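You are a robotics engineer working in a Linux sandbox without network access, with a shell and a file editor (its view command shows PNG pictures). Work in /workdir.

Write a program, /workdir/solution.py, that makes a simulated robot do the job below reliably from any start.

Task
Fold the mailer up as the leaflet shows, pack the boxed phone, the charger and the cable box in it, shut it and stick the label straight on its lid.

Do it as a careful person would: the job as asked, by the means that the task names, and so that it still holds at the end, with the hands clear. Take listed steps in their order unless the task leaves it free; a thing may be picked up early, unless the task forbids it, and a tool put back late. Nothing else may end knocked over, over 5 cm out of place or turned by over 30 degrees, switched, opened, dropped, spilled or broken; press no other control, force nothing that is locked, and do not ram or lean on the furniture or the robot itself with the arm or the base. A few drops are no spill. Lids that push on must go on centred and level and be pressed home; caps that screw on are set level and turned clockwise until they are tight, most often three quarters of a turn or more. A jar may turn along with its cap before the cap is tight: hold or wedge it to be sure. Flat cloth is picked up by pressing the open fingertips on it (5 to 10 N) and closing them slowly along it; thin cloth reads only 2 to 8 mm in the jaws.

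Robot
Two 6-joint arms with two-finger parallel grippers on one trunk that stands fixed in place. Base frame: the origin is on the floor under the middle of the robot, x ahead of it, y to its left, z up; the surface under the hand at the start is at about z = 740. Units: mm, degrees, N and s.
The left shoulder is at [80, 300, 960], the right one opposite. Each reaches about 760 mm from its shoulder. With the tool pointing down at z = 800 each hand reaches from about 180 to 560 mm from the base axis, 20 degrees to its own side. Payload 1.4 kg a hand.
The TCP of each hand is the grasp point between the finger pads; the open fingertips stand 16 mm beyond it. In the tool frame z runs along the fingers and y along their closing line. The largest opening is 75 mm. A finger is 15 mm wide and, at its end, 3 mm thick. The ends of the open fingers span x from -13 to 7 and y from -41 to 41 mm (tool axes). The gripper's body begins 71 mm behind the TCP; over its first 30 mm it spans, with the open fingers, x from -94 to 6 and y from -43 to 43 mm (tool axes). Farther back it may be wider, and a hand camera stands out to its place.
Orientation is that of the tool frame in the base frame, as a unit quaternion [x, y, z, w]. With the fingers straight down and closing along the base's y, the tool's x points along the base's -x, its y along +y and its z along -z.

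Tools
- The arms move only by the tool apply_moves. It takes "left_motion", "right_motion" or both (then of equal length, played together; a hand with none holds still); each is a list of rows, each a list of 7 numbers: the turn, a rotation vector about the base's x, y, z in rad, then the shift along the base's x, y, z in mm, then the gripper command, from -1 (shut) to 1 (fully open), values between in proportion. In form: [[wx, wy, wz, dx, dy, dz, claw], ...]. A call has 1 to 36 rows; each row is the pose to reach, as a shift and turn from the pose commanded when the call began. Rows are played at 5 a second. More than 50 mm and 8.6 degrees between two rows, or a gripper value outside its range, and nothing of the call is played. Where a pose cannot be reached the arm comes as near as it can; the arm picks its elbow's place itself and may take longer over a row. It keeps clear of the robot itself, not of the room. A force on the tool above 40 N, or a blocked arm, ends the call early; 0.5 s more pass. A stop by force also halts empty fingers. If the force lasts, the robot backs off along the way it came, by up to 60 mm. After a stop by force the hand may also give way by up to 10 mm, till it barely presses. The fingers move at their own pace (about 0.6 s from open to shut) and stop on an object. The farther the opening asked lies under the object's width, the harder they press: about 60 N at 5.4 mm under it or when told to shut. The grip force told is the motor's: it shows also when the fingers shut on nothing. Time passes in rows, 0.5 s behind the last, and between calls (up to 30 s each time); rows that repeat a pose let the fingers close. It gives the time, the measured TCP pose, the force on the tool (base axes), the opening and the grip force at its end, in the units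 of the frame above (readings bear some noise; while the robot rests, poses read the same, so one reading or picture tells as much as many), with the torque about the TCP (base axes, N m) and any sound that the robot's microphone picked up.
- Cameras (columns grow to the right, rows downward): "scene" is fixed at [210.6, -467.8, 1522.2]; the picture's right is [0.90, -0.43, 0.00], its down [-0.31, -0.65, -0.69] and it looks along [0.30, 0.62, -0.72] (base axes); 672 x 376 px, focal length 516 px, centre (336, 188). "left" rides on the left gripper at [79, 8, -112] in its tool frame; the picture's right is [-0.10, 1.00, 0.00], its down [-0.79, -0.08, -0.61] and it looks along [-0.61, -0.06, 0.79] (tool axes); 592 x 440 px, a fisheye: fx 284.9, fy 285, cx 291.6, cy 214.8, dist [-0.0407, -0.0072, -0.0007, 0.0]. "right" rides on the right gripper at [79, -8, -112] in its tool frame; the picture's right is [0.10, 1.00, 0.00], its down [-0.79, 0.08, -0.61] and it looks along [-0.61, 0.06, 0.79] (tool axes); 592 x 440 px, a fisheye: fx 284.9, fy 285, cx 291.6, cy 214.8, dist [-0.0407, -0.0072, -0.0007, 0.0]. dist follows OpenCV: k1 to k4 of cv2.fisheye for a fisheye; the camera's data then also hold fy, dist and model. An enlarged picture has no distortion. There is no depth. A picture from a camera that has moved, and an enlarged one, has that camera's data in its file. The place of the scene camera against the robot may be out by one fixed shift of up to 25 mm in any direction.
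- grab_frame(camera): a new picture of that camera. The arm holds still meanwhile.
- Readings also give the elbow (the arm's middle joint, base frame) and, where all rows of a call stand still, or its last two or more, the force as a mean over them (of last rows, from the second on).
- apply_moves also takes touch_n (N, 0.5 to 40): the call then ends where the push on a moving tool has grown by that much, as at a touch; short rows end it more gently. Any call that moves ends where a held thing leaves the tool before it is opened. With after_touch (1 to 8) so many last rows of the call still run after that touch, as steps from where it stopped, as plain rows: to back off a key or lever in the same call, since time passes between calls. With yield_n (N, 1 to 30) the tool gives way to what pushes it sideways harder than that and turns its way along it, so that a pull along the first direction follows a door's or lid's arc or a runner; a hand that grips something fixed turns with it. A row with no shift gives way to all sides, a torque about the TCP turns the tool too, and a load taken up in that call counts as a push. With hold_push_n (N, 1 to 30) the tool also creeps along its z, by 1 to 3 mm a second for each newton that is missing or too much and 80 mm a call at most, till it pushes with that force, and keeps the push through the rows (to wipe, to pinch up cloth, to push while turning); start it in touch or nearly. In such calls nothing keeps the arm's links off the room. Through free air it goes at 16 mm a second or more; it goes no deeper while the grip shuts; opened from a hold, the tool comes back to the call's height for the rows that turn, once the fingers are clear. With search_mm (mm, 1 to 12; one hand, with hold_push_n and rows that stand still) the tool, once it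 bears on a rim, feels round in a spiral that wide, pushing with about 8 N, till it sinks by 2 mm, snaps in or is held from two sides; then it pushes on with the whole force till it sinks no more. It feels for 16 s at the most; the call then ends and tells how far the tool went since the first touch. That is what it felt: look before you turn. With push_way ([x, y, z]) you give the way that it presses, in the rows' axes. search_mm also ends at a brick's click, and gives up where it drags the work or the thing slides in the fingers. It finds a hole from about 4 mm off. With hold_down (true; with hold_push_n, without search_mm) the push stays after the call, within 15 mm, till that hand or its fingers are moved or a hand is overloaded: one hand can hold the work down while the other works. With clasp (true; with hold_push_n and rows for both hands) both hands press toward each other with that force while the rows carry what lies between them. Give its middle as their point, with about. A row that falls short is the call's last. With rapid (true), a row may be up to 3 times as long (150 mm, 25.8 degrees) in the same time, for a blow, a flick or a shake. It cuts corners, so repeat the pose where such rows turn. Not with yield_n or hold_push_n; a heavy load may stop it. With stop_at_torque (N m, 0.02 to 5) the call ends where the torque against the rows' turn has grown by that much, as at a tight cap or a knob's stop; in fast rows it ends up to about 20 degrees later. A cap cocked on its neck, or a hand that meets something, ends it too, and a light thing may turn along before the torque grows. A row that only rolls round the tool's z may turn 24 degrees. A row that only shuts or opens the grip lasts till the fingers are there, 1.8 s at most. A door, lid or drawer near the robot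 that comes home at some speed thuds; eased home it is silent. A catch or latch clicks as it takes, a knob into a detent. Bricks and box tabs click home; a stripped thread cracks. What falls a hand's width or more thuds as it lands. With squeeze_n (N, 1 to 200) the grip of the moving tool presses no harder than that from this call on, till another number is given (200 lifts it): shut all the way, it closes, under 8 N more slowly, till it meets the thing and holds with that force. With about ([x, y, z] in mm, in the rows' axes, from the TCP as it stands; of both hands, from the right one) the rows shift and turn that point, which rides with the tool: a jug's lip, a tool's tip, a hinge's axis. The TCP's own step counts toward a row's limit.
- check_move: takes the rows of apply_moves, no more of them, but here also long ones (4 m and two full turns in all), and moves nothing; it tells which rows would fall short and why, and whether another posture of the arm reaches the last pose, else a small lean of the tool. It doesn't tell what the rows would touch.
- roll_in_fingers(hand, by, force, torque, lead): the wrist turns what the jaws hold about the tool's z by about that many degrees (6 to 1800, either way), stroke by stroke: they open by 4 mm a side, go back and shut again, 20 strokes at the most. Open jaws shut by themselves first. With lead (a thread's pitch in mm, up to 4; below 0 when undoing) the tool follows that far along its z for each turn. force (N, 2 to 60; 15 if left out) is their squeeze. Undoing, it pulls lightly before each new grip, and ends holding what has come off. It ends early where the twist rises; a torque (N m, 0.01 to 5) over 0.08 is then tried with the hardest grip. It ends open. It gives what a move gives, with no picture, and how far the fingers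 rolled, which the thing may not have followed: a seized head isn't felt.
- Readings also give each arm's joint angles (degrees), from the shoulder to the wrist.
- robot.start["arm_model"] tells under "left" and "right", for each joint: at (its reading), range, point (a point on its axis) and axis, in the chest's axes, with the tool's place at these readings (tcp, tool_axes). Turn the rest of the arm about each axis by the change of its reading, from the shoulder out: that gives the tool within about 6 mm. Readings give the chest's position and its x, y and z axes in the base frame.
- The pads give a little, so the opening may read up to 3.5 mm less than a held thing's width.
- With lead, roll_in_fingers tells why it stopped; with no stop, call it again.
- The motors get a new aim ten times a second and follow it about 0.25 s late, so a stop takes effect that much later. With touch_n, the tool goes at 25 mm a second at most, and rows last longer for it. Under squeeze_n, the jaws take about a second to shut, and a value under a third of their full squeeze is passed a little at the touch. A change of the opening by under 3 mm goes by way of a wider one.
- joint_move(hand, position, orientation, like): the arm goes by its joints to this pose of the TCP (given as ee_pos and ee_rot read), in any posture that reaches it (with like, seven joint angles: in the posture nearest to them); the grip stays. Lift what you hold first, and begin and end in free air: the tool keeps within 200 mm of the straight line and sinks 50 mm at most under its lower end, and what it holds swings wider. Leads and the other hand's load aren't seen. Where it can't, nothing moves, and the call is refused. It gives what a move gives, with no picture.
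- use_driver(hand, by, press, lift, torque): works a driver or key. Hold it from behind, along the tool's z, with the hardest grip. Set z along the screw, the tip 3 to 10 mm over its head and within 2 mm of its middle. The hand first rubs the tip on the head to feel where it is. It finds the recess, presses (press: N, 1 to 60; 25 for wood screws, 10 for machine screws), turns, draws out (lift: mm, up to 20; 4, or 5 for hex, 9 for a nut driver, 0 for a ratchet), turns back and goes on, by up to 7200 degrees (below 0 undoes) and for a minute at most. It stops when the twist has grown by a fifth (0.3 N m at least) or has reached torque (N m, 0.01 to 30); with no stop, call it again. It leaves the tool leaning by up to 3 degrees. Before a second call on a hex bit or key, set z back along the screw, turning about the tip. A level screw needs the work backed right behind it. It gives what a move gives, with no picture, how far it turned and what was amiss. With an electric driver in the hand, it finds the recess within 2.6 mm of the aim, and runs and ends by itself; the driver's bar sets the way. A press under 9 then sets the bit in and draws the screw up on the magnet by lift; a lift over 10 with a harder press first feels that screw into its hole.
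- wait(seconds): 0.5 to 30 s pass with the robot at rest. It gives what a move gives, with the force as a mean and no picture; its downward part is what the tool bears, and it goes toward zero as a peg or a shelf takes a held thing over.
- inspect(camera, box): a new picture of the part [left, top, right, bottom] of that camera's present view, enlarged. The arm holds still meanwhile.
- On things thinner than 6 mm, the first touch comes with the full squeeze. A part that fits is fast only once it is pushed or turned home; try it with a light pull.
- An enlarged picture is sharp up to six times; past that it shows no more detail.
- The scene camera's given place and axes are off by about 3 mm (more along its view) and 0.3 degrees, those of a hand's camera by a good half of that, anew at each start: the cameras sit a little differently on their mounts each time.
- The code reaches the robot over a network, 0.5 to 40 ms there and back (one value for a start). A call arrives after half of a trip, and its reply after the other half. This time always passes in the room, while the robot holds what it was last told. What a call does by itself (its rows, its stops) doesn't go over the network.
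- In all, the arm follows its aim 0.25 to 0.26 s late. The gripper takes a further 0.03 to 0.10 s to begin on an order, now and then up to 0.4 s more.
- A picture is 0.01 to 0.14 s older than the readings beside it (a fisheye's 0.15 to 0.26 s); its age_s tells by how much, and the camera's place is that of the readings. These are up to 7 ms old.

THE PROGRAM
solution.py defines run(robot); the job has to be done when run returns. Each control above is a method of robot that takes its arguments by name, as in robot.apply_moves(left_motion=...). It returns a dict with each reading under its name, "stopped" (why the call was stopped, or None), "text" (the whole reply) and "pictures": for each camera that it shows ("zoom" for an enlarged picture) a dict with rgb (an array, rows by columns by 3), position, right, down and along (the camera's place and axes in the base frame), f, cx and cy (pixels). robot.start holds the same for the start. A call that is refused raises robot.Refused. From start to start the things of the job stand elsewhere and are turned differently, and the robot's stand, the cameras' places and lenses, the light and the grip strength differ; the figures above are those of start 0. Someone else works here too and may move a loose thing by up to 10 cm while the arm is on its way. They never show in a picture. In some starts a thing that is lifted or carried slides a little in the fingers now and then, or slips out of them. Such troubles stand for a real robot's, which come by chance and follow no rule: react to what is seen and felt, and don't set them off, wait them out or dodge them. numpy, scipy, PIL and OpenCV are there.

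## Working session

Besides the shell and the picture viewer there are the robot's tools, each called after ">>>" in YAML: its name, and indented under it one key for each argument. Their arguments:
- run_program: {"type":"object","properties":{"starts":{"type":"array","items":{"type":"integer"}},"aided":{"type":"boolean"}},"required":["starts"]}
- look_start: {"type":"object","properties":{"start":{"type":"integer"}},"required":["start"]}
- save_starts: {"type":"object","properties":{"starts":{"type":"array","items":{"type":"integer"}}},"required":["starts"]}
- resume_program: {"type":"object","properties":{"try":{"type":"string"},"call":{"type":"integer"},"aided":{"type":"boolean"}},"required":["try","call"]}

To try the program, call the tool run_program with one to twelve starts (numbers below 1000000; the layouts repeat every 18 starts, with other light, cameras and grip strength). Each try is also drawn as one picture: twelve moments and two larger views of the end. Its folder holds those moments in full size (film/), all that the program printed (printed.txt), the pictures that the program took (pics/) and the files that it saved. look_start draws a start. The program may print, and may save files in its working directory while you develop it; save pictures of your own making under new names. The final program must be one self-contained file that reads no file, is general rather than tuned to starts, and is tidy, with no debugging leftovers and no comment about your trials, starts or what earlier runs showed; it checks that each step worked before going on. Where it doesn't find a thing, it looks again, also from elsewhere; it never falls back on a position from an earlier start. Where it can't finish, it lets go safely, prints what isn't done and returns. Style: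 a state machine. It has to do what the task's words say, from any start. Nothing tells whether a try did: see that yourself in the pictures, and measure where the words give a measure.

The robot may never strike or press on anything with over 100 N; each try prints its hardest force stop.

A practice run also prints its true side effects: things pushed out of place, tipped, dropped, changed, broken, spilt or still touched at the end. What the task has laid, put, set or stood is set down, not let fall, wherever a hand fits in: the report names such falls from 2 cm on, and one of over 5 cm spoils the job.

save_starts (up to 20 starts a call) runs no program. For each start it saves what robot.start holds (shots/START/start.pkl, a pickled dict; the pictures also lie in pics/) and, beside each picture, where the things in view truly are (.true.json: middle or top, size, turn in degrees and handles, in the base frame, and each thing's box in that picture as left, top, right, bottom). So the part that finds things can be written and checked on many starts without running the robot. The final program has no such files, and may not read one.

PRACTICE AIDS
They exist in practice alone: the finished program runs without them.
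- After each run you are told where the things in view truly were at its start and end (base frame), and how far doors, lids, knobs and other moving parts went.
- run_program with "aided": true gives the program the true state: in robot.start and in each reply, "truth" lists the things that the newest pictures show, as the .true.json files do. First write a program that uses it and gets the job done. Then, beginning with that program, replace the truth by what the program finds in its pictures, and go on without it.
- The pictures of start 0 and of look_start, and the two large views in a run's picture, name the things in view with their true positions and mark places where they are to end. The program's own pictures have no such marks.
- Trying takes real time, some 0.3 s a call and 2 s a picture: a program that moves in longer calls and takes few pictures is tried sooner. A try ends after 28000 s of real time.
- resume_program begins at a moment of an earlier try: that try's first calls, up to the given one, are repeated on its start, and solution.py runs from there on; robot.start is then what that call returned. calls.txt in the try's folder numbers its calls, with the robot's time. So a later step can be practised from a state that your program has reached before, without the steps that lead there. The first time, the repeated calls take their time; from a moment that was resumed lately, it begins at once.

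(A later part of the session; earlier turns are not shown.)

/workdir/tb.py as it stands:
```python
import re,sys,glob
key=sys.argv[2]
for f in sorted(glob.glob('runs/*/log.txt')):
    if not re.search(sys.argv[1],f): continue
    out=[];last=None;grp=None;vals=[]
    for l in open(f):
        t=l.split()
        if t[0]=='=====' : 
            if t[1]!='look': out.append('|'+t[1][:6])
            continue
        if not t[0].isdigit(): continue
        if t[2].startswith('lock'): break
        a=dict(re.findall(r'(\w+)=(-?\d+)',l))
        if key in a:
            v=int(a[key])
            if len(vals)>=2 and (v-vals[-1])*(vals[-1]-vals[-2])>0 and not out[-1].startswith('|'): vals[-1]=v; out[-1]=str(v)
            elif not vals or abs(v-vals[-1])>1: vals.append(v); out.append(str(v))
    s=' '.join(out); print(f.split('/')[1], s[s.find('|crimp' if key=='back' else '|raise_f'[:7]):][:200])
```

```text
start 5: the program ran to its end; ended at 1203 s after 620 calls; force stops 1, the hardest at 40 N; side effects: wm label is still touched; picture: runs/091_start5/film.png
truly, at the start (base frame, mm): mailer middle [356.0, -121.0, 741.0], turned -56.0 degrees; boxed phone middle [360.0, 223.0, 750.0], turned -17.0 degrees; mailer inside top [359.0, -119.0, 743.0], turned -56.0 degrees; charger middle [453.0, 218.0, 753.0], turned -36.0 degrees; cable box middle [599.0, 233.0, 749.0], turned 107.0 degrees; label middle [353.0, -408.0, 815.0], turned -115.0 degrees; mailer front wall middle [284.0, -169.0, 741.0], turned to 0.0 degrees (shut 90.0, open 0.0); mailer left front ear middle [219.0, -69.0, 741.0], turned to -0.0 degrees (shut 90.0, open 0.0); mailer left outer wall middle [286.0, -16.0, 741.0], turned to -0.0 degrees (shut 90.0, open 0.0); mailer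 back wall middle [429.0, -73.0, 741.0], turned to -0.0 degrees (shut 90.0, open 0.0); mailer right front ear middle [350.0, -267.0, 741.0], turned to -0.0 degrees (shut 90.0, open 0.0); mailer right outer wall middle [426.0, -226.0, 741.0], turned to -0.0 degrees (shut 90.0, open 0.0); mailer left wall top middle [268.0, 12.0, 741.0], turned to 0.0 degrees (shut 90.0, open 0.0); mailer left back ear middle [362.0, 25.0, 741.0], turned to 0.0 degrees (shut 90.0, open 0.0); mailer right wall top middle [444.0, -253.0, 741.0], turned to 0.0 degrees (shut 90.0, open 0.0); mailer left inner wall middle [250.0, 39.0, 741.0], turned to 0.0 degrees (shut 90.0, open 0.0)
truly, at the end (base frame, mm): mailer middle [368.0, 0.0, 741.0], turned -81.0 degrees; boxed phone middle [368.0, 2.0, 753.0], turned 9.0 degrees; mailer inside top [372.0, 1.0, 743.0], turned -81.0 degrees; charger middle [368.0, 52.0, 776.0], turned 9.0 degrees; cable box middle [378.0, -33.0, 772.0], turned 9.0 degrees; label middle [366.0, -409.0, 825.0], turned -115.0 degrees; label feeder middle [390.0, -426.0, 777.0], turned -115.0 degrees; mailer left wall top middle [353.0, 92.0, 801.0], turned to 80.4 degrees (shut 90.0, open 0.0); mailer left lid wing middle [358.0, 85.0, 776.0], turned to 89.0 degrees (shut 90.0, open 0.0); mailer left outer wall middle [353.0, 96.0, 771.0], turned to 89.6 degrees (shut 90.0, open 0.0); mailer left inner wall middle [354.0, 89.0, 773.0], turned to 98.8 degrees (shut 90.0, open 0.0); mailer left front ear middle [320.0, 87.0, 771.0], turned to 89.5 degrees (shut 90.0, open 0.0); mailer back wall middle [426.0, 9.0, 771.0], turned to 87.7 degrees (shut 90.0, open 0.0); mailer lid middle [371.0, 1.0, 798.0], turned to 94.6 degrees (shut 90.0, open 0.0); air blower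 middle [257.0, -548.0, 797.0], turned -90.0 degrees; mailer tuck flap middle [315.0, -8.0, 770.0], turned to 84.5 degrees (shut 90.0, open 0.0)
truly, parts that move: mailer front wall turns from 90 (shut) to 0 (open) degrees: 0 at the start, 0 to 143.1 on the way, 86.2 at the end; mailer left front ear turns from 90 (shut) to 0 (open) degrees: -0 at the start, -14 to 138.4 on the way, 89.5 at the end; mailer left outer wall turns from 90 (shut) to 0 (open) degrees: -0 at the start, -0 to 90.4 on the way, 89.6 at the end; mailer back wall turns from 90 (shut) to 0 (open) degrees: -0 at the start, -0 to 150 on the way, 87.7 at the end; mailer right front ear turns from 90 (shut) to 0 (open) degrees: -0 at the start, -14 to 149.9 on the way, 89.5 at the end; mailer right outer wall turns from 90 (shut) to 0 (open) degrees: -0 at the start, -0 to 90.9 on the way, 89.6 at the end; mailer left wall top turns from 90 (shut) to 0 (open) degrees: 0 at the start, 0 to 97.9 on the way, 80.4 at the end; mailer left back ear turns from 90 (shut) to 0 (open) degrees: 0 at the start, -34.2 to 146.2 on the way, 89.5 at the end

start 6: the program ran to its end; ended at 911 s after 484 calls; force stops 0; side effects: none; picture: runs/091_start6/film.png
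truly, at the start (base frame, mm): mailer middle [362.0, 18.0, 741.0], turned -87.0 degrees; boxed phone middle [376.0, 323.0, 750.0], turned 114.0 degrees; mailer inside top [366.0, 18.0, 743.0], turned -87.0 degrees; charger middle [692.0, 336.0, 753.0], turned -168.0 degrees; cable box middle [553.0, 329.0, 749.0], turned -134.0 degrees; label middle [394.0, -283.0, 815.0], turned -109.0 degrees; air blower middle [307.0, -448.0, 797.0], turned -90.0 degrees; dust brush middle [307.0, -514.0, 780.0], turned -90.0 degrees; spray bottle middle [307.0, -580.0, 796.0], turned -90.0 degrees; label feeder middle [433.0, -297.0, 777.0], turned -109.0 degrees; mailer left inner wall middle [352.0, 209.0, 741.0], turned to 0.0 degrees (shut 90.0, open 0.0); yellow cloth middle [439.0, -497.0, 760.0], its own corners [[509.0, -534.0, 749.0], [435.0, -497.0, 741.0], [380.0, -509.0, 757.0], [415.0, -438.0, 752.0]], 19% lying open; mailer left wall top middle [353.0, 176.0, 741.0], turned to 0.0 degrees (shut 90.0, open 0.0); mailer left front ear middle [270.0, 131.0, 741.0], turned to -0.0 degrees (shut 90.0, open 0.0); mailer left outer wall middle [355.0, 144.0, 741.0], turned to -0.0 degrees (shut 90.0, open 0.0); mailer left back ear middle [441.0, 141.0, 741.0], turned to 0.0 degrees (shut 90.0, open 0.0)
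truly, at the end (base frame, mm): mailer middle [367.0, 41.0, 741.0], turned -92.0 degrees; boxed phone middle [376.0, 323.0, 750.0], turned 114.0 degrees; mailer inside top [371.0, 41.0, 743.0], turned -92.0 degrees; charger middle [692.0, 336.0, 753.0], turned -168.0 degrees; cable box middle [553.0, 329.0, 749.0], turned -134.0 degrees; label middle [394.0, -283.0, 815.0], turned -109.0 degrees; mailer left wall top middle [370.0, 134.0, 801.0], turned to 79.8 degrees (shut 90.0, open 0.0); mailer left front ear middle [337.0, 135.0, 771.0], turned to 89.5 degrees (shut 90.0, open 0.0); mailer right lid wing middle [445.0, -69.0, 853.0], turned to -0.6 degrees (shut 90.0, open 0.0); mailer left inner wall middle [370.0, 130.0, 773.0], turned to 99.4 degrees (shut 90.0, open 0.0); mailer left outer wall middle [370.0, 137.0, 771.0], turned to 89.6 degrees (shut 90.0, open 0.0); mailer front wall middle [308.0, 43.0, 771.0], turned to 87.6 degrees (shut 90.0, open 0.0); mailer left back ear middle [405.0, 133.0, 772.0], turned to 89.5 degrees (shut 90.0, open 0.0); mailer right front ear middle [329.0, -53.0, 771.0], turned to 83.7 degrees (shut 90.0, open 0.0); mailer right back ear middle [398.0, -58.0, 772.0], turned to 80.0 degrees (shut 90.0, open 0.0); mailer right inner wall middle [359.0, -146.0, 763.0], turned to -0.6 degrees (shut 90.0, open 0.0)
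truly, parts that move: mailer left inner wall turns from 90 (shut) to 0 (open) degrees: 0 at the start, 0 to 109.9 on the way, 99.4 at the end; mailer left wall top turns from 90 (shut) to 0 (open) degrees: 0 at the start, 0 to 92.3 on the way, 79.8 at the end; mailer left front ear turns from 90 (shut) to 0 (open) degrees: -0 at the start, -15.8 to 144.6 on the way, 89.5 at the end; mailer left outer wall turns from 90 (shut) to 0 (open) degrees: -0 at the start, -0 to 90.4 on the way, 89.6 at the end; mailer left back ear turns from 90 (shut) to 0 (open) degrees: 0 at the start, -7.5 to 149 on the way, 89.5 at the end; mailer right front ear turns from 90 (shut) to 0 (open) degrees: -0 at the start, -15.8 to 142.9 on the way, 83.7 at the end; mailer right wall top turns from 90 (shut) to 0 (open) degrees: 0 at the start, -0.1 to 50.9 on the way, 24.4 at the end; mailer right inner wall turns from 90 (shut) to 0 (open) degrees: 0 at the start, -1 to 12.6 on the way, -0.6 at the end
make_side R: feR=84 topR=24 outerR=4 front=88 beR=80 back=86

start 9: the program ran to its end; ended at 415 s after 198 calls; force stops 0; side effects: none; picture: runs/091_start9/film.png
truly, at the start (base frame, mm): mailer middle [514.0, 127.0, 741.0], turned 69.0 degrees; boxed phone middle [287.0, 347.0, 750.0], turned -106.0 degrees; mailer inside top [510.0, 129.0, 743.0], turned 69.0 degrees; charger middle [438.0, 386.0, 753.0], turned -54.0 degrees; cable box middle [720.0, 365.0, 749.0], turned 127.0 degrees; label middle [255.0, -258.0, 815.0], turned -81.0 degrees; mailer left lid wing middle [313.0, 91.0, 741.0], turned to 0.0 degrees (shut 90.0, open 0.0); mailer left back ear middle [391.0, 48.0, 741.0], turned to 0.0 degrees (shut 90.0, open 0.0); mailer left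 inner wall middle [444.0, -51.0, 741.0], turned to 0.0 degrees (shut 90.0, open 0.0); mailer left wall top middle [456.0, -21.0, 741.0], turned to 0.0 degrees (shut 90.0, open 0.0); label feeder middle [295.0, -251.0, 777.0], turned -81.0 degrees; mailer left outer wall middle [468.0, 10.0, 741.0], turned to -0.0 degrees (shut 90.0, open 0.0); mailer tuck flap middle [277.0, 220.0, 741.0], turned to -0.0 degrees (shut 90.0, open 0.0); mailer right lid wing middle [391.0, 290.0, 741.0], turned to 0.0 degrees (shut 90.0, open 0.0); mailer lid middle [353.0, 190.0, 741.0], turned to -0.0 degrees (shut 90.0, open 0.0); mailer back wall middle [432.0, 159.0, 741.0], turned to -0.0 degrees (shut 90.0, open 0.0)
truly, at the end (base frame, mm): mailer middle [411.0, 109.0, 742.0], turned 15.0 degrees; boxed phone middle [288.0, 369.0, 750.0], turned -99.0 degrees; mailer inside top [409.0, 113.0, 743.0], turned 15.0 degrees; charger middle [438.0, 386.0, 753.0], turned -54.0 degrees; cable box middle [720.0, 365.0, 749.0], turned 127.0 degrees; label middle [255.0, -258.0, 815.0], turned -81.0 degrees; mailer tuck flap middle [353.0, 317.0, 841.0], turned to 29.9 degrees (shut 90.0, open 0.0); mailer left outer wall middle [289.0, 76.0, 742.0], turned to 0.6 degrees (shut 90.0, open 0.0); mailer lid middle [368.0, 264.0, 784.0], turned to 27.8 degrees (shut 90.0, open 0.0); mailer front wall middle [434.0, 25.0, 742.0], turned to 0.1 degrees (shut 90.0, open 0.0); mailer left lid wing middle [265.0, 236.0, 784.0], turned to 0.3 degrees (shut 90.0, open 0.0); mailer left front ear middle [319.0, -5.0, 742.0], turned to 1.1 degrees (shut 90.0, open 0.0); mailer back wall middle [387.0, 193.0, 746.0], turned to 8.7 degrees (shut 90.0, open 0.0); mailer left wall top middle [257.0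, 67.0, 742.0], turned to 0.0 degrees (shut 90.0, open 0.0); mailer left back ear middle [274.0, 160.0, 746.0], turned to 0.2 degrees (shut 90.0, open 0.0); mailer left inner wall middle [226.0, 58.0, 743.0], turned to -0.0 degrees (shut 90.0, open 0.0)
truly, parts that move: mailer left lid wing turns from 90 (shut) to 0 (open) degrees: 0 at the start, 0 to 0.3 on the way, 0.3 at the end; mailer left back ear turns from 90 (shut) to 0 (open) degrees: 0 at the start, -0.2 to 0.2 on the way, 0.2 at the end; mailer left inner wall turns from 90 (shut) to 0 (open) degrees: 0 at the start, 0 to 0 on the way, -0 at the end; mailer left wall top turns from 90 (shut) to 0 (open) degrees: 0 at the start, 0 to 0.1 on the way, 0 at the end; mailer left outer wall turns from 90 (shut) to 0 (open) degrees: -0 at the start, -0 to 1 on the way, 0.6 at the end; mailer tuck flap turns from 90 (shut) to 0 (open) degrees: -0 at the start, -0 to 57.2 on the way, 29.9 at the end; mailer right lid wing turns from 90 (shut) to 0 (open) degrees: 0 at the start, 0 to 0.2 on the way, 0.2 at the end; mailer lid turns from 90 (shut) to 0 (open) degrees: -0 at the start, -0.1 to 69.6 on the way, 27.8 at the end
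raise_back: flap=30 lid=28 back=9 m15,411,109 d[1 -1 5]   CK

start 10: the program ran to its end; ended at 861 s after 423 calls; force stops 0; side effects: none; picture: runs/091_start10/film.png
truly, at the start (base frame, mm): mailer middle [359.0, -2.0, 741.0], turned -91.0 degrees; boxed phone middle [293.0, 288.0, 750.0], turned -84.0 degrees; mailer inside top [363.0, -2.0, 743.0], turned -91.0 degrees; charger middle [450.0, 286.0, 753.0], turned 91.0 degrees; cable box middle [505.0, 185.0, 749.0], turned 11.0 degrees; label middle [465.0, -295.0, 815.0], turned -103.0 degrees; mailer right outer wall middle [357.0, -128.0, 741.0], turned to -0.0 degrees (shut 90.0, open 0.0); mailer left inner wall middle [363.0, 190.0, 741.0], turned to 0.0 degrees (shut 90.0, open 0.0); mailer right front ear middle [272.0, -118.0, 741.0], turned to -0.0 degrees (shut 90.0, open 0.0); mailer right wall top middle [357.0, -160.0, 741.0], turned to 0.0 degrees (shut 90.0, open 0.0); mailer left wall top middle [362.0, 157.0, 741.0], turned to 0.0 degrees (shut 90.0, open 0.0); mailer front wall middle [273.0, 0.0, 741.0], turned to 0.0 degrees (shut 90.0, open 0.0); mailer right inner wall middle [356.0, -193.0, 741.0], turned to 0.0 degrees (shut 90.0, open 0.0); mailer left outer wall middle [362.0, 124.0, 741.0], turned to -0.0 degrees (shut 90.0, open 0.0); mailer left front ear middle [276.0, 118.0, 741.0], turned to -0.0 degrees (shut 90.0, open 0.0); mailer right back ear middle [443.0, -121.0, 741.0], turned to 0.0 degrees (shut 90.0, open 0.0)
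truly, at the end (base frame, mm): mailer middle [401.0, 18.0, 741.0], turned -92.0 degrees; boxed phone middle [293.0, 288.0, 750.0], turned -84.0 degrees; mailer inside top [405.0, 18.0, 743.0], turned -92.0 degrees; charger middle [450.0, 286.0, 753.0], turned 91.0 degrees; cable box middle [505.0, 185.0, 749.0], turned 11.0 degrees; label middle [465.0, -295.0, 815.0], turned -103.0 degrees; mailer left front ear middle [344.0, 138.0, 770.0], turned to -0.2 degrees (shut 90.0, open 0.0); mailer right inner wall middle [398.0, -86.0, 803.0], turned to 72.0 degrees (shut 90.0, open 0.0); mailer right lid wing middle [487.0, -91.0, 852.0], turned to 0.2 degrees (shut 90.0, open 0.0); mailer front wall middle [341.0, 20.0, 771.0], turned to 84.5 degrees (shut 90.0, open 0.0); mailer right wall top middle [398.0, -114.0, 792.0], turned to 39.8 degrees (shut 90.0, open 0.0); mailer left outer wall middle [405.0, 144.0, 742.0], turned to 0.3 degrees (shut 90.0, open 0.0); mailer right front ear middle [364.0, -75.0, 772.0], turned to 86.7 degrees (shut 90.0, open 0.0); mailer left wall top middle [406.0, 177.0, 742.0], turned to 0.9 degrees (shut 90.0, open 0.0); mailer right back ear middle [435.0, -77.0, 773.0], turned to 88.0 degrees (shut 90.0, open 0.0); mailer right outer wall middle [398.0, -96.0, 765.0], turned to 52.0 degrees (shut 90.0, open 0.0)
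truly, parts that move: mailer right outer wall turns from 90 (shut) to 0 (open) degrees: -0 at the start, -0 to 90.5 on the way, 52 at the end; mailer left inner wall turns from 90 (shut) to 0 (open) degrees: 0 at the start, 0 to 1 on the way, 1 at the end; mailer right front ear turns from 90 (shut) to 0 (open) degrees: -0 at the start, -11.3 to 145.5 on the way, 86.7 at the end; mailer right wall top turns from 90 (shut) to 0 (open) degrees: 0 at the start, 0 to 76.3 on the way, 39.8 at the end; mailer left wall top turns from 90 (shut) to 0 (open) degrees: 0 at the start, -0.1 to 6.3 on the way, 0.9 at the end; mailer front wall turns from 90 (shut) to 0 (open) degrees: 0 at the start, 0 to 141.8 on the way, 84.5 at the end; mailer right inner wall turns from 90 (shut) to 0 (open) degrees: 0 at the start, 0 to 121.5 on the way, 72 at the end; mailer left outer wall turns from 90 (shut) to 0 (open) degrees: -0 at the start, -0 to 2.7 on the way, 0.3 at the end
make_side R: outerR=52 feR=87 topR=40 front=84 innerR=72 beR

start 11: the program ran to its end; ended at 169 s after 88 calls; force stops 0; side effects: none; picture: runs/091_start11/film.png
truly, at the start (base frame, mm): mailer middle [536.0, 123.0, 741.0], turned 110.0 degrees; boxed phone middle [400.0, 369.0, 750.0], turned -60.0 degrees; mailer inside top [532.0, 122.0, 743.0], turned 110.0 degrees; charger middle [293.0, 243.0, 753.0], turned 167.0 degrees; cable box middle [574.0, 380.0, 749.0], turned -15.0 degrees; label middle [493.0, -227.0, 815.0], turned -73.0 degrees; mailer tuck flap middle [297.0, 38.0, 741.0], turned to -0.0 degrees (shut 90.0, open 0.0); mailer left lid wing middle [409.0, -36.0, 741.0], turned to 0.0 degrees (shut 90.0, open 0.0); mailer lid middle [374.0, 65.0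, 741.0], turned to -0.0 degrees (shut 90.0, open 0.0); mailer right lid wing middle [337.0, 165.0, 741.0], turned to 0.0 degrees (shut 90.0, open 0.0); mailer right back ear middle [416.0, 206.0, 741.0], turned to 0.0 degrees (shut 90.0, open 0.0); mailer left back ear middle [495.0, -17.0, 741.0], turned to 0.0 degrees (shut 90.0, open 0.0); mailer back wall middle [454.0, 94.0, 741.0], turned to -0.0 degrees (shut 90.0, open 0.0); mailer right inner wall middle [472.0, 303.0, 741.0], turned to 0.0 degrees (shut 90.0, open 0.0); mailer right wall top middle [483.0, 273.0, 741.0], turned to 0.0 degrees (shut 90.0, open 0.0); mailer right outer wall middle [494.0, 242.0, 741.0], turned to -0.0 degrees (shut 90.0, open 0.0)
truly, at the end (base frame, mm): mailer middle [361.0, 83.0, 742.0], turned 157.0 degrees; boxed phone middle [400.0, 369.0, 750.0], turned -60.0 degrees; mailer inside top [359.0, 79.0, 743.0], turned 157.0 degrees; charger middle [292.0, 259.0, 753.0], turned 171.0 degrees; cable box middle [574.0, 380.0, 749.0], turned -15.0 degrees; label middle [493.0, -227.0, 815.0], turned -73.0 degrees; mailer tuck flap middle [310.0, -35.0, 922.0], turned to 28.9 degrees (shut 90.0, open 0.0); mailer left lid wing middle [415.0, -60.0, 845.0], turned to -9.6 degrees (shut 90.0, open 0.0); mailer lid middle [319.0, -15.0, 845.0], turned to 1.2 degrees (shut 90.0, open 0.0); mailer right front ear middle [285.0, 208.0, 742.0], turned to 0.8 degrees (shut 90.0, open 0.0); mailer right lid wing middle [220.0, 26.0, 846.0], turned to 0.2 degrees (shut 90.0, open 0.0); mailer left back ear middle [442.0, -28.0, 767.0], turned to -0.2 degrees (shut 90.0, open 0.0); mailer back wall middle [333.0, 18.0, 768.0], turned to 64.0 degrees (shut 90.0, open 0.0); mailer front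 wall middle [394.0, 163.0, 742.0], turned to 0.2 degrees (shut 90.0, open 0.0); mailer right outer wall middle [245.0, 132.0, 742.0], turned to 0.1 degrees (shut 90.0, open 0.0); mailer right wall top middle [214.0, 145.0, 742.0], turned to -0.1 degrees (shut 90.0, open 0.0)
truly, parts that move: mailer tuck flap turns from 90 (shut) to 0 (open) degrees: -0 at the start, -0.1 to 54.9 on the way, 28.9 at the end; mailer left lid wing turns from 90 (shut) to 0 (open) degrees: 0 at the start, -26.2 to 0.4 on the way, -9.6 at the end; mailer lid turns from 90 (shut) to 0 (open) degrees: -0 at the start, -0.2 to 14 on the way, 1.2 at the end; mailer right lid wing turns from 90 (shut) to 0 (open) degrees: 0 at the start, 0 to 0.2 on the way, 0.2 at the end; mailer right back ear turns from 90 (shut) to 0 (open) degrees: 0 at the start, 0 to 0.1 on the way, 0.1 at the end; mailer left back ear turns from 90 (shut) to 0 (open) degrees: 0 at the start, -0.2 to 0.1 on the way, -0.2 at the end; mailer back wall turns from 90 (shut) to 0 (open) degrees: -0 at the start, -0 to 117.9 on the way, 64 at the end; mailer right inner wall turns from 90 (shut) to 0 (open) degrees: 0 at the start, 0 to 0 on the way, 0 at the end

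start 13: the program ran to its end; ended at 737 s after 374 calls; force stops 0; side effects: none; picture: runs/091_start13/film.png
truly, at the start (base frame, mm): mailer middle [465.0, -72.0, 741.0], turned -123.0 degrees; boxed phone middle [519.0, 200.0, 750.0], turned 71.0 degrees; mailer inside top [468.0, -74.0, 743.0], turned -123.0 degrees; charger middle [650.0, 252.0, 753.0], turned 180.0 degrees; cable box middle [656.0, 158.0, 749.0], turned 38.0 degrees; label middle [449.0, -421.0, 815.0], turned -102.0 degrees; mailer right front ear middle [328.0, -124.0, 741.0], turned to -0.0 degrees (shut 90.0, open 0.0); mailer right outer wall middle [396.0, -177.0, 741.0], turned to -0.0 degrees (shut 90.0, open 0.0); mailer right wall top middle [378.0, -205.0, 741.0], turned to 0.0 degrees (shut 90.0, open 0.0); mailer right inner wall middle [360.0, -232.0, 741.0], turned to 0.0 degrees (shut 90.0, open 0.0); mailer front wall middle [392.0, -24.0, 741.0], turned to 0.0 degrees (shut 90.0, open 0.0); mailer right back ear middle [472.0, -218.0, 741.0], turned to 0.0 degrees (shut 90.0, open 0.0); mailer back wall middle [538.0, -119.0, 741.0], turned to -0.0 degrees (shut 90.0, open 0.0); mailer left front ear middle [458.0, 74.0, 741.0], turned to -0.0 degrees (shut 90.0, open 0.0); mailer right lid wing middle [552.0, -256.0, 741.0], turned to 0.0 degrees (shut 90.0, open 0.0); mailer left outer wall middle [534.0, 34.0, 741.0], turned to -0.0 degrees (shut 90.0, open 0.0)
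truly, at the end (base frame, mm): mailer middle [357.0, -24.0, 741.0], turned -84.0 degrees; boxed phone middle [519.0, 200.0, 750.0], turned 71.0 degrees; mailer inside top [361.0, -24.0, 743.0], turned -84.0 degrees; charger middle [650.0, 252.0, 753.0], turned 180.0 degrees; cable box middle [656.0, 158.0, 749.0], turned 38.0 degrees; label middle [449.0, -421.0, 815.0], turned -102.0 degrees; mailer left lid wing middle [437.0, 91.0, 851.0], turned to -0.8 degrees (shut 90.0, open 0.0); mailer right front ear middle [309.0, -148.0, 770.0], turned to -0.2 degrees (shut 90.0, open 0.0); mailer front wall middle [297.0, -30.0, 771.0], turned to 84.3 degrees (shut 90.0, open 0.0); mailer left inner wall middle [346.0, 80.0, 803.0], turned to 72.9 degrees (shut 90.0, open 0.0); mailer left wall top middle [343.0, 108.0, 791.0], turned to 38.9 degrees (shut 90.0, open 0.0); mailer right outer wall middle [369.0, -150.0, 742.0], turned to 0.2 degrees (shut 90.0, open 0.0); mailer right wall top middle [373.0, -182.0, 742.0], turned to 1.0 degrees (shut 90.0, open 0.0); mailer left back ear middle [384.0, 73.0, 773.0], turned to 87.8 degrees (shut 90.0, open 0.0); mailer right back ear middle [431.0, -136.0, 769.0], turned to -2.7 degrees (shut 90.0, open 0.0); mailer right lid wing middle [458.0, -121.0, 851.0], turned to -0.1 degrees (shut 90.0, open 0.0)
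truly, parts that move: mailer right front ear turns from 90 (shut) to 0 (open) degrees: -0 at the start, -11.1 to -0 on the way, -0.2 at the end; mailer right outer wall turns from 90 (shut) to 0 (open) degrees: -0 at the start, -0 to 2.6 on the way, 0.2 at the end; mailer right wall top turns from 90 (shut) to 0 (open) degrees: 0 at the start, 0 to 7.6 on the way, 1 at the end; mailer right inner wall turns from 90 (shut) to 0 (open) degrees: 0 at the start, 0 to 1.2 on the way, 1.2 at the end; mailer front wall turns from 90 (shut) to 0 (open) degrees: 0 at the start, 0 to 141.7 on the way, 84.3 at the end; mailer right back ear turns from 90 (shut) to 0 (open) degrees: 0 at the start, -15.6 to 0.1 on the way, -2.7 at the end; mailer back wall turns from 90 (shut) to 0 (open) degrees: -0 at the start, -0 to 143.5 on the way, 82.1 at the end; mailer left front ear turns from 90 (shut) to 0 (open) degrees: -0 at the start, -11.1 to 141.6 on the way, 83.1 at the end
make_side L: front=84 beR=-3 back=82 feL=83 outerL=52 topL=3

start 15: the program ran to its end; ended at 879 s after 460 calls; force stops 0; side effects: none; picture: runs/091_start15/film.png
truly, at the start (base frame, mm): mailer middle [368.0, -25.0, 741.0], turned -97.0 degrees; boxed phone middle [305.0, 248.0, 750.0], turned 85.0 degrees; mailer inside top [372.0, -25.0, 743.0], turned -97.0 degrees; charger middle [595.0, 156.0, 753.0], turned 7.0 degrees; cable box middle [524.0, 247.0, 749.0], turned 107.0 degrees; label middle [393.0, -336.0, 815.0], turned -78.0 degrees; mailer right front ear middle [269.0, -132.0, 741.0], turned to -0.0 degrees (shut 90.0, open 0.0); mailer right outer wall middle [353.0, -150.0, 741.0], turned to -0.0 degrees (shut 90.0, open 0.0); mailer front wall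 middle [282.0, -14.0, 741.0], turned to 0.0 degrees (shut 90.0, open 0.0); mailer right wall top middle [349.0, -182.0, 741.0], turned to 0.0 degrees (shut 90.0, open 0.0); mailer left front ear middle [297.0, 103.0, 741.0], turned to -0.0 degrees (shut 90.0, open 0.0); mailer right inner wall middle [345.0, -214.0, 741.0], turned to 0.0 degrees (shut 90.0, open 0.0); mailer right back ear middle [439.0, -153.0, 741.0], turned to 0.0 degrees (shut 90.0, open 0.0); mailer left wall top middle [387.0, 133.0, 741.0], turned to 0.0 degrees (shut 90.0, open 0.0); mailer back wall middle [455.0, -35.0, 741.0], turned to -0.0 degrees (shut 90.0, open 0.0); mailer left inner wall middle [391.0, 165.0, 741.0], turned to 0.0 degrees (shut 90.0, open 0.0)
truly, at the end (base frame, mm): mailer middle [374.0, 8.0, 741.0], turned -89.0 degrees; boxed phone middle [380.0, 6.0, 753.0], turned -1.0 degrees; mailer inside top [378.0, 8.0, 743.0], turned -89.0 degrees; charger middle [379.0, 71.0, 776.0], turned 2.0 degrees; cable box middle [524.0, 247.0, 749.0], turned 107.0 degrees; label middle [393.0, -336.0, 815.0], turned -78.0 degrees; mailer left wall top middle [373.0, 101.0, 801.0], turned to 89.5 degrees (shut 90.0, open 0.0); mailer left inner wall middle [373.0, 98.0, 772.0], turned to 89.8 degrees (shut 90.0, open 0.0); mailer left outer wall middle [373.0, 105.0, 771.0], turned to 89.5 degrees (shut 90.0, open 0.0); mailer left back ear middle [407.0, 102.0, 771.0], turned to 89.5 degrees (shut 90.0, open 0.0); mailer left lid wing middle [454.0, 116.0, 854.0], turned to 0.1 degrees (shut 90.0, open 0.0); mailer lid middle [455.0, 9.0, 853.0], turned to -15.5 degrees (shut 90.0, open 0.0); mailer back wall middle [434.0, 9.0, 771.0], turned to 85.8 degrees (shut 90.0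, open 0.0); mailer front wall middle [315.0, 7.0, 771.0], turned to 87.5 degrees (shut 90.0, open 0.0); mailer tuck flap middle [477.0, 9.0, 931.0], turned to 11.9 degrees (shut 90.0, open 0.0); mailer right wall top middle [375.0, -85.0, 801.0], turned to 79.9 degrees (shut 90.0, open 0.0)
truly, parts that move: mailer right front ear turns from 90 (shut) to 0 (open) degrees: -0 at the start, -39.2 to 143.7 on the way, 89.5 at the end; mailer right outer wall turns from 90 (shut) to 0 (open) degrees: -0 at the start, -0 to 90.4 on the way, 89.6 at the end; mailer front wall turns from 90 (shut) to 0 (open) degrees: 0 at the start, 0 to 151.5 on the way, 87.5 at the end; mailer right wall top turns from 90 (shut) to 0 (open) degrees: 0 at the start, 0 to 97.9 on the way, 79.9 at the end; mailer left front ear turns from 90 (shut) to 0 (open) degrees: -0 at the start, -39.2 to 149.5 on the way, 89.5 at the end; mailer right inner wall turns from 90 (shut) to 0 (open) degrees: 0 at the start, 0 to 110.7 on the way, 99.3 at the end; mailer right back ear turns from 90 (shut) to 0 (open) degrees: 0 at the start, -7.6 to 146.4 on the way, 89.5 at the end; mailer left wall top turns from 90 (shut) to 0 (open) degrees: 0 at the start, 0 to 90.5 on the way, 89.5 at the end

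start 16: the program ran to its end; ended at 309 s after 152 calls; force stops 0; side effects: none; picture: runs/091_start16/film.png
truly, at the start (base frame, mm): mailer middle [467.0, 133.0, 741.0], turned -100.0 degrees; boxed phone middle [614.0, 490.0, 750.0], turned -148.0 degrees; mailer inside top [471.0, 132.0, 743.0], turned -100.0 degrees; charger middle [382.0, 364.0, 753.0], turned -105.0 degrees; cable box middle [728.0, 330.0, 749.0], turned 109.0 degrees; label middle [566.0, -164.0, 815.0], turned -86.0 degrees; mailer left front ear middle [403.0, 264.0, 741.0], turned to -0.0 degrees (shut 90.0, open 0.0); mailer right front ear middle [362.0, 31.0, 741.0], turned to -0.0 degrees (shut 90.0, open 0.0); mailer front wall middle [382.0, 148.0, 741.0], turned to 0.0 degrees (shut 90.0, open 0.0); mailer right inner wall middle [434.0, -55.0, 741.0], turned to 0.0 degrees (shut 90.0, open 0.0); mailer left outer wall middle [489.0, 257.0, 741.0], turned to -0.0 degrees (shut 90.0, open 0.0); mailer right wall top middle [440.0, -24.0, 741.0], turned to 0.0 degrees (shut 90.0, open 0.0); mailer left wall top middle [494.0, 289.0, 741.0], turned to 0.0 degrees (shut 90.0, open 0.0); mailer right outer wall middle [446.0, 9.0, 741.0], turned to -0.0 degrees (shut 90.0, open 0.0); mailer left inner wall middle [500.0, 321.0, 741.0], turned to 0.0 degrees (shut 90.0, open 0.0); mailer left back ear middle [572.0, 235.0, 741.0], turned to 0.0 degrees (shut 90.0, open 0.0)
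truly, at the end (base frame, mm): mailer middle [409.0, 92.0, 741.0], turned -100.0 degrees; boxed phone middle [614.0, 490.0, 750.0], turned -148.0 degrees; mailer inside top [413.0, 91.0, 743.0], turned -100.0 degrees; charger middle [382.0, 366.0, 753.0], turned -102.0 degrees; cable box middle [728.0, 330.0, 749.0], turned 109.0 degrees; label middle [566.0, -164.0, 815.0], turned -86.0 degrees; mailer front wall middle [325.0, 106.0, 751.0], turned to 18.1 degrees (shut 90.0, open 0.0); mailer right front ear middle [306.0, -11.0, 750.0], turned to 0.2 degrees (shut 90.0, open 0.0); mailer right outer wall middle [388.0, -32.0, 742.0], turned to 0.6 degrees (shut 90.0, open 0.0); mailer right wall top middle [383.0, -65.0, 742.0], turned to 0.0 degrees (shut 90.0, open 0.0); mailer back wall middle [478.0, 80.0, 768.0], turned to 65.3 degrees (shut 90.0, open 0.0); mailer right back ear middle [458.0, -37.0, 767.0], turned to 0.1 degrees (shut 90.0, open 0.0); mailer right inner wall middle [377.0, -97.0, 743.0], turned to -0.0 degrees (shut 90.0, open 0.0); mailer left front ear middle [346.0, 223.0, 751.0], turned to 0.5 degrees (shut 90.0, open 0.0); mailer right lid wing middle [495.0, -31.0, 847.0], turned to 0.4 degrees (shut 90.0, open 0.0); mailer lid middle [513.0, 74.0, 846.0], turned to 0.7 degrees (shut 90.0, open 0.0)
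truly, parts that move: mailer left front ear turns from 90 (shut) to 0 (open) degrees: -0 at the start, -0 to 0.6 on the way, 0.5 at the end; mailer right front ear turns from 90 (shut) to 0 (open) degrees: -0 at the start, -0 to 0.2 on the way, 0.2 at the end; mailer front wall turns from 90 (shut) to 0 (open) degrees: 0 at the start, 0 to 49.8 on the way, 18.1 at the end; mailer right inner wall turns from 90 (shut) to 0 (open) degrees: 0 at the start, 0 to 0 on the way, -0 at the end; mailer left outer wall turns from 90 (shut) to 0 (open) degrees: -0 at the start, -0 to 0.7 on the way, 0.5 at the end; mailer right wall top turns from 90 (shut) to 0 (open) degrees: 0 at the start, 0 to 0.1 on the way, 0 at the end; mailer left wall top turns from 90 (shut) to 0 (open) degrees: 0 at the start, 0 to 0 on the way, 0 at the end; mailer right outer wall turns from 90 (shut) to 0 (open) degrees: -0 at the start, -0 to 0.7 on the way, 0.6 at the end

start 17: the program ran to its end; ended at 1358 s after 689 calls; force stops 0; side effects: none; picture: runs/091_start17/film.png
truly, at the start (base frame, mm): mailer middle [272.0, 4.0, 741.0], turned -114.0 degrees; boxed phone middle [386.0, 289.0, 750.0], turned -13.0 degrees; mailer inside top [276.0, 3.0, 743.0], turned -114.0 degrees; charger middle [600.0, 199.0, 753.0], turned 106.0 degrees; cable box middle [498.0, 134.0, 749.0], turned 142.0 degrees; label middle [430.0, -373.0, 815.0], turned -97.0 degrees; mailer left inner wall middle [349.0, 179.0, 741.0], turned to 0.0 degrees (shut 90.0, open 0.0); mailer left wall top middle [336.0, 150.0, 741.0], turned to 0.0 degrees (shut 90.0, open 0.0); mailer left outer wall middle [323.0, 120.0, 741.0], turned to -0.0 degrees (shut 90.0, open 0.0); mailer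 left back ear middle [398.0, 78.0, 741.0], turned to 0.0 degrees (shut 90.0, open 0.0); mailer right outer wall middle [221.0, -111.0, 741.0], turned to -0.0 degrees (shut 90.0, open 0.0); mailer left front ear middle [242.0, 147.0, 741.0], turned to -0.0 degrees (shut 90.0, open 0.0); mailer right wall top middle [208.0, -141.0, 741.0], turned to 0.0 degrees (shut 90.0, open 0.0); mailer right back ear middle [303.0, -139.0, 741.0], turned to 0.0 degrees (shut 90.0, open 0.0); mailer right inner wall middle [195.0, -171.0, 741.0], turned to 0.0 degrees (shut 90.0, open 0.0); mailer right front ear middle [146.0, -69.0, 741.0], turned to -0.0 degrees (shut 90.0, open 0.0)
truly, at the end (base frame, mm): mailer middle [351.0, -40.0, 741.0], turned -89.0 degrees; boxed phone middle [358.0, -38.0, 753.0], turned 2.0 degrees; cable box middle [357.0, -64.0, 772.0], turned -178.0 degrees; label middle [430.0, -373.0, 815.0], turned -97.0 degrees; mailer right lid wing middle [349.0, -125.0, 816.0], turned to 89.9 degrees (shut 90.0, open 0.0); mailer left wall top middle [350.0, 53.0, 801.0], turned to 80.6 degrees (shut 90.0, open 0.0); mailer left inner wall middle [350.0, 49.0, 773.0], turned to 98.6 degrees (shut 90.0, open 0.0); mailer left outer wall middle [350.0, 56.0, 771.0], turned to 89.6 degrees (shut 90.0, open 0.0); mailer back wall middle [408.0, -40.0, 771.0], turned to 91.3 degrees (shut 90.0, open 0.0); mailer left lid wing middle [347.0, 45.0, 816.0], turned to 88.0 degrees (shut 90.0, open 0.0); mailer right wall top middle [352.0, -134.0, 801.0], turned to 81.5 degrees (shut 90.0, open 0.0); mailer lid middle [361.0, -40.0, 833.0], turned to 53.3 degrees (shut 90.0, open 0.0); mailer tuck flap middle [292.0, -41.0, 855.0], turned to 57.6 degrees (shut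 90.0, open 0.0); mailer right inner wall middle [352.0, -130.0, 773.0], turned to 97.7 degrees (shut 90.0, open 0.0); mailer right outer wall middle [352.0, -137.0, 771.0], turned to 89.6 degrees (shut 90.0, open 0.0); mailer right front ear middle [319.0, -134.0, 771.0], turned to 89.5 degrees (shut 90.0, open 0.0)
truly, parts that move: mailer left inner wall turns from 90 (shut) to 0 (open) degrees: 0 at the start, 0 to 110.3 on the way, 98.6 at the end; mailer left wall top turns from 90 (shut) to 0 (open) degrees: 0 at the start, 0 to 97.8 on the way, 80.6 at the end; mailer left outer wall turns from 90 (shut) to 0 (open) degrees: -0 at the start, -0 to 90.4 on the way, 89.6 at the end; mailer left back ear turns from 90 (shut) to 0 (open) degrees: 0 at the start, -27.1 to 147.6 on the way, 89.5 at the end; mailer right outer wall turns from 90 (shut) to 0 (open) degrees: -0 at the start, -0 to 90.4 on the way, 89.6 at the end; mailer left front ear turns from 90 (shut) to 0 (open) degrees: -0 at the start, -35.2 to 148.4 on the way, 89.5 at the end; mailer right wall top turns from 90 (shut) to 0 (open) degrees: 0 at the start, 0 to 92.6 on the way, 81.5 at the end; mailer right back ear turns from 90 (shut) to 0 (open) degrees: 0 at the start, -17.1 to 147.2 on the way, 89.5 at the end
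shut: wingR=90 wingL=88 back=91 flap=58 lid=53 front=88 m-89
```

```bash
cd /workdir; python tlk.py 091 | cut -c1-150; python tb.py '091_' back
```

```text
091_start0 269 B82->84 F86 be90 maxtop99 | S24F29:71 CLICK
091_start0 383 B85->None F88 be90 maxtop99 | CLICK
091_start1 316 B79->83 F88 be90 maxtop74 | S23F27:69 S30F29:67 S14F29:69
091_start1 361 B82->83 F88 beNone maxtop0 | S51F10:None S51F10:None S51F10:None S51F10:None S51F10:None S51F10:None S51F11:None S51F11:None S51F11:Non
091_start1 396 B82->83 F86 beNone maxtop0 |
091_start1 431 B82->82 F88 beNone maxtop0 | S51F10:None S51F11:None S51F11:None S51F11:None S51F11:None S51F10:None S51F11:None S51F11:None S51F11:Non
091_start10 281 B80->82 F87 be90 maxtop76 | S24F27:70 S15F26:71
091_start10 326 BNone->81 F88 beNone maxtop0 | S59F11:None S59F11:None S59F11:None S59F11:None S60F11:None S59F11:None S59F11:None S59F11:None S59F12:
091_start10 361 BNone->81 F86 beNone maxtop0 |
091_start10 396 B81->81 F88 beNone maxtop0 | S59F11:None S59F11:None S59F11:None S59F11:None S59F12:None S59F12:None S59F12:None S59F12:None S59F11:No
091_start13 243 B79->82 F88 be90 maxtop74 | S33F28:68
091_start13 288 BNone->81 F88 beNone maxtop0 |
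091_start13 323 BNone->80 F88 beNone maxtop0 |
091_start13 347 BNone->80 F88 beNone maxtop0 |
091_start15 236 B82->83 F88 be90 maxtop89 | S17F29:77
091_start15 360 B84->None F88 beNone maxtop90 | CLICK
091_start17 273 B81->85 F88 be90 maxtop93 | CLICK S12F22:82
091_start17 392 B85->None F87 be90 maxtop98 | CLICK
091_start3 220 B80->84 F87 be89 maxtop81 |
091_start3 254 BNone->80 F86 be90 maxtop66 | S34F28:60
091_start3 289 BNone->79 F85 beNone maxtopNone |
091_start3 315 BNone->79 F86 beNone maxtopNone |
091_start5 255 B84->83 F87 be90 maxtop95 | S34F28:73 CLICK
091_start5 358 B84->None F87 be90 maxtop98 | CLICK
091_start6 232 B81->91 F87 be141 maxtop92 | S23F16:91
091_start6 266 BNone->83 F86 be90 maxtop88 | CLICK
091_start6 343 B84->None F87 be80 maxtop36 |
091_start6 400 B86->None F88 be90 maxtop44 |
091_start6 434 BNone->None F87 be80 maxtop24 |
091_start6 458 B86->None F88 be92 maxtop51 |
091_start0 |crimp_ 141 83 |raise_ |make_s 73 92 82 86
091_start1 |crimp_ 141 85 |raise_ |make_s 72 90 79 82
091_start10 |crimp_ 116 82 |raise_ |raise_ |make_s 80 86 75 82
091_start11 4
091_start13 |crimp_ 140 82 |raise_ 78 |make_s 74 92 79 81
091_start15 |crimp_ 140 92 |raise_ 80 |make_s 74 92 81 84
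091_start16 |crimp_
091_start17 |crimp_ 140 82 |raise_ |raise_ 74 |crimp_ 92 |make_s 84 86 78 92 80 85
091_start3 |crimp_ 140 81 |raise_ |make_s 73 90 79 83
091_start5 |crimp_ 143 85 |raise_ |make_s 80 82 78 88 83 88 85
091_start6 |crimp_ 141 83 |raise_ 80 |make_s 83 77 92 80 91
091_start9 9
```

```bash
cd /workdir; for s in 0 5 17 15; do echo "== $s"; grep -v "^  track\|^look:" runs/091_start$s/out.txt | sed -E 's/(front|back|lid|flap|wing.|fe.|be.|outer.|top.|inner.)=-?[0-9]+ //g' | cut -c1-130 | sed -n '/^raise_front/,$p'; done
```

```text
== 0
raise_front: m-97,365,67 d[0 3 4]   CK213 t448 c50
STOPPED 286 stopped in row 2 (left hand): the held thing left the tool; the commanded pose is now the measured one
make_side L: m-97,368,72 d[0 2 3]   CK303 t621 c80
  slide -97,368,72 for [-87 355 105] -> -87,358,98 #314 d[1 3 3] 
make_side R: m-87,356,96 d[1 3 4]   CK417 t864 c135
pack phone: m-87,356,96 d[1 3 3]  box[-2,3,12]-90 CK440 t901 c138
pack phone: m-87,356,96 d[1 3 3]  box[-2,3,12]-90 CK443 t907 c138
pack charger: m-87,356,96 d[1 3 4]  box[-2,3,12]-90 cha[-48,9,35]90 CK467 t941 c141
pack charger: m-87,356,96 d[1 3 4]  box[-2,3,12]-90 cha[-48,9,35]90 CK470 t948 c141
pack cable box: m-87,352,91 d[1 3 3]  box[-1,3,12]-90 cha[-47,7,35]90 cab[32,8,31]-90 CK495 t983 c145
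pack cable box: m-87,352,91 d[1 3 3]  box[-1,3,12]-90 cha[-47,7,35]90 cab[32,8,31]-90 CK498 t989 c145
fold_wing L: m-85,352,89 d[0 3 4]   CK526 t1042 c150
fold_wing R: m-86,366,90 d[0 3 5]   CK555 t1100 c154
STOPPED 566 stopped in row 4 (left hand): the held thing left the tool; the commanded pose is now the measured one
shut: m-87,360,89 d[0 7 5]   CK584 t1160 c159
shut: m-88,356,88 d[1 3 5]   CK614 t1216 c163
shut: m-88,348,88 d[1 3 3]   CK646 t1275 c167
shut: m-87,342,88 d[1 3 4]   CK675 t1331 c172
== 5
raise_front: m-84,389,-86 d[-0 2 -4]   CK187 t368 c32
  slide -84,389,-86 for [-104  391  -60] -> -104,393,-56 #198 d[-1 2 -4] 
make_side R: m-103,399,-50 d[-0 2 -5]   CK291 t584 c72
  slide -103,399,-50 for [-93 401 -85] -> -93,402,-81 #302 d[-0 2 -3] 
STOPPED 372 stopped in row 3 (left hand): the held thing left the tool; the commanded pose is now the measured one
make_side L: m-92,403,-79 d[-1 1 -4]   CK392 t792 c117
pack phone: m-92,403,-79 d[-1 2 -5]  box[-1,1,12]90 CK417 t830 c121
pack phone: m-92,403,-79 d[-1 2 -5]  box[-1,1,12]90 CK420 t835 c121
pack charger: m-92,403,-79 d[-1 2 -5]  box[-1,1,12]90 cha[-51,7,35]90 CK445 t870 c124
pack charger: m-92,403,-79 d[-1 2 -5]  box[-1,1,12]90 cha[-51,7,35]90 CK448 t873 c124
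pack cable box: m-92,403,-79 d[-1 2 -5]  box[-1,1,12]90 cha[-51,7,35]90 cab[35,5,31]90 CK481 t917 c128
pack cable box: m-92,403,-79 d[-1 2 -5]  box[-1,1,12]90 cha[-51,7,35]90 cab[35,5,31]90 CK484 t923 c128
fold_wing L: m-94,401,-77 d[-0 2 -4]   CK511 t977 c135
  slide -94,401,-77 for [-94 373 -51] -> -94,368,-48 #523 d[-1 4 -4] 
fold_wing R: m-95,376,-51 d[-1 2 -5]   CK552 t1063 c150
  slide -95,376,-51 for [-86 363   4] -> -85,370,5 #563 d[-0 4 -6] 
STOPPED 574 stopped in row 4 (right hand): the held thing left the tool; the commanded pose is now the measured one
shut: m-81,368,0 d[-1 3 -4]   CK597 t1166 c173
STOPPED 617 stopped in row 2 (right hand): the force on the tool passed its limit at 40 N (the readings are from after the stop); 
stick_label: the move was stopped in row 2 (right hand): the force on the tool passed its limit at 40 N (the readings are from aft
he measured one

During handling of the above exception, another exception occurred:

Traceback (most recent call last):
  File "/workdir/dbg.py", line 257, in drive
    job.run()
    ~~~~~~~^^
  File "/workdir/core.py", line 2678, in run
    self.step(*state)
    ~~~~~~~~~^^^^^^^^
  File "/workdir/dbg.py", line 244, in stepped
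    rig.log('=====',*s); n=r.n; step(*s)
                                ~~~~^^^^
  File "/workdir/core.py", line 2691, in step
    self.unsure = self.unsure or self.loose_hinges()
                                 ~~~~~~~~~~~~~~~~~^^
  File "/workdir/core.py", line 2696, in loose_hinges
    names = ["lid", "flap"] * (45 < angles["back"] + angles["lid"] < 165) + ["front"] * (angles["front"] > 45 and not self.done & 
            ~~~~~~~~~~~~~~~~^~~~~~~~~~~~~~~~~~~~~~~~~~~~~~~~~~~~~~~~~~~~~
TypeError: can't multiply sequence by non-int of type 'numpy.bool'

== 17
raise_front: m-96,369,-7 d[0 6 3]   CK162 t331 c32
raise_front: m-100,377,-5 d[0 6 3] feL:-6!-16  CK195 t382 c35
crimp_back: m-100,381,-7 d[1 6 2] feL:-6!-16 beR:-12!-6 back:84!92  CK217 t442 c40
STOPPED 290 stopped in row 2 (right hand): the held thing left the tool; the commanded pose is now the measured one
make_side R: m-99,380,-7 d[1 6 4]   CK311 t639 c69
  slide -99,380,-7 for [-88 371 -33] -> -87,364,-36 #322 d[0 7 4] 
STOPPED 409 stopped in row 2 (left hand): the held thing left the tool; the commanded pose is now the measured one
make_side L: m-87,365,-35 d[0 7 3]   CK426 t887 c129
pack phone: m-87,365,-35 d[1 7 3]  box[-2,3,12]90 CK450 t924 c131
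pack phone: m-87,365,-35 d[1 7 3]  box[-2,3,12]90 CK453 t930 c132
pack charger: m-87,365,-35 d[0 7 2]  box[-2,3,12]90 cha[-53,5,35]90 CK479 t969 c135
pack charger: m-87,365,-35 d[0 7 2]  box[-2,3,12]90 cha[-53,5,35]90 CK482 t973 c135
pack cable box: m-91,368,-38 d[1 7 2]  box[-2,3,12]90 cha[-53,4,35]90 cab[25,0,31]-90 CK505 t1009 c139
pack cable box: m-91,368,-38 d[1 7 2]  box[-2,3,12]90 cha[-53,4,35]90 cab[25,0,31]-90 CK508 t1014 c139
fold_wing L: m-90,369,-40 d[1 7 3]   CK536 t1063 c143
fold_wing R: m-90,384,-38 d[1 7 3] flap:67!61  CK565 t1119 c147
STOPPED 576 stopped in row 4 (right hand): the held thing left the tool; the commanded pose is now the measured one
STOPPED 579 stopped in row 2 (right hand): the held thing left the tool; the commanded pose is now the measured one
STOPPED 584 stopped in row 3 (right hand): the held thing left the tool; the commanded pose is now the measured one
shut: m-91,377,-38 d[1 7 3]   CK597 t1183 c151
shut: m-90,364,-39 d[1 6 3]   CK628 t1241 c157
shut: m-90,359,-39 d[1 6 2]   CK658 t1298 c162
shut: m-89,351,-40 d[0 7 2]   CK689 t1358 c167
== 15
raise_front: m-88,392,-19 d[-1 6 -8] feL:-7!-18  CK178 t348 c35
STOPPED 253 stopped in row 2 (left hand): the held thing left the tool; the commanded pose is now the measured one
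make_side L: m-89,388,-20 d[-1 7 -9] topL:63!77 innerL:87!102 beL:84!90  CK275 t538 c65
seat_side L: m-89,389,-20 d[-1 6 -9] topL:80!90 innerL:100!89  CK289 t563 c67
  slide -89,389,-20 for [-90 380   1] -> -89,376,9 #299 d[-1 7 -9] topL:80!90 innerL:100!90
STOPPED 377 stopped in row 2 (right hand): the held thing left the tool; the commanded pose is now the measured one
make_side R: m-89,374,8 d[-1 7 -7] topL:80!90 innerL:100!90  CK394 t774 c107
pack phone: m-89,374,8 d[-1 7 -8] topL:80!90 innerL:100!90 box[2,6,12]88 CK419 t810 c110
pack phone: m-89,374,8 d[-1 7 -8] topL:80!90 innerL:100!90 box[2,6,12]88 CK422 t817 c111
pack charger: m-89,374,8 d[-1 7 -8] topL:80!90 innerL:100!90 box[2,6,12]88 cha[-63,6,35]91 CK446 t851 c113
pack charger: the fingers have missed the charger
sed the charger

During handling of the above exception, another exception occurred:

Traceback (most recent call last):
  File "/workdir/dbg.py", line 257, in drive
    job.run()
    ~~~~~~~^^
  File "/workdir/core.py", line 2678, in run
    self.step(*state)
    ~~~~~~~~~^^^^^^^^
  File "/workdir/dbg.py", line 244, in stepped
    rig.log('=====',*s); n=r.n; step(*s)
                                ~~~~^^^^
  File "/workdir/core.py", line 2691, in step
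    self.unsure = self.unsure or self.loose_hinges()
                                 ~~~~~~~~~~~~~~~~~^^
  File "/workdir/core.py", line 2696, in loose_hinges
    names = ["lid", "flap"] * (45 < angles["back"] + angles["lid"] < 165) + ["front"] * (angles["front"] > 45 and not self.done & 
            ~~~~~~~~~~~~~~~~^~~~~~~~~~~~~~~~~~~~~~~~~~~~~~~~~~~~~~~~~~~~~
TypeError: can't multiply sequence by non-int of type 'numpy.bool'
```

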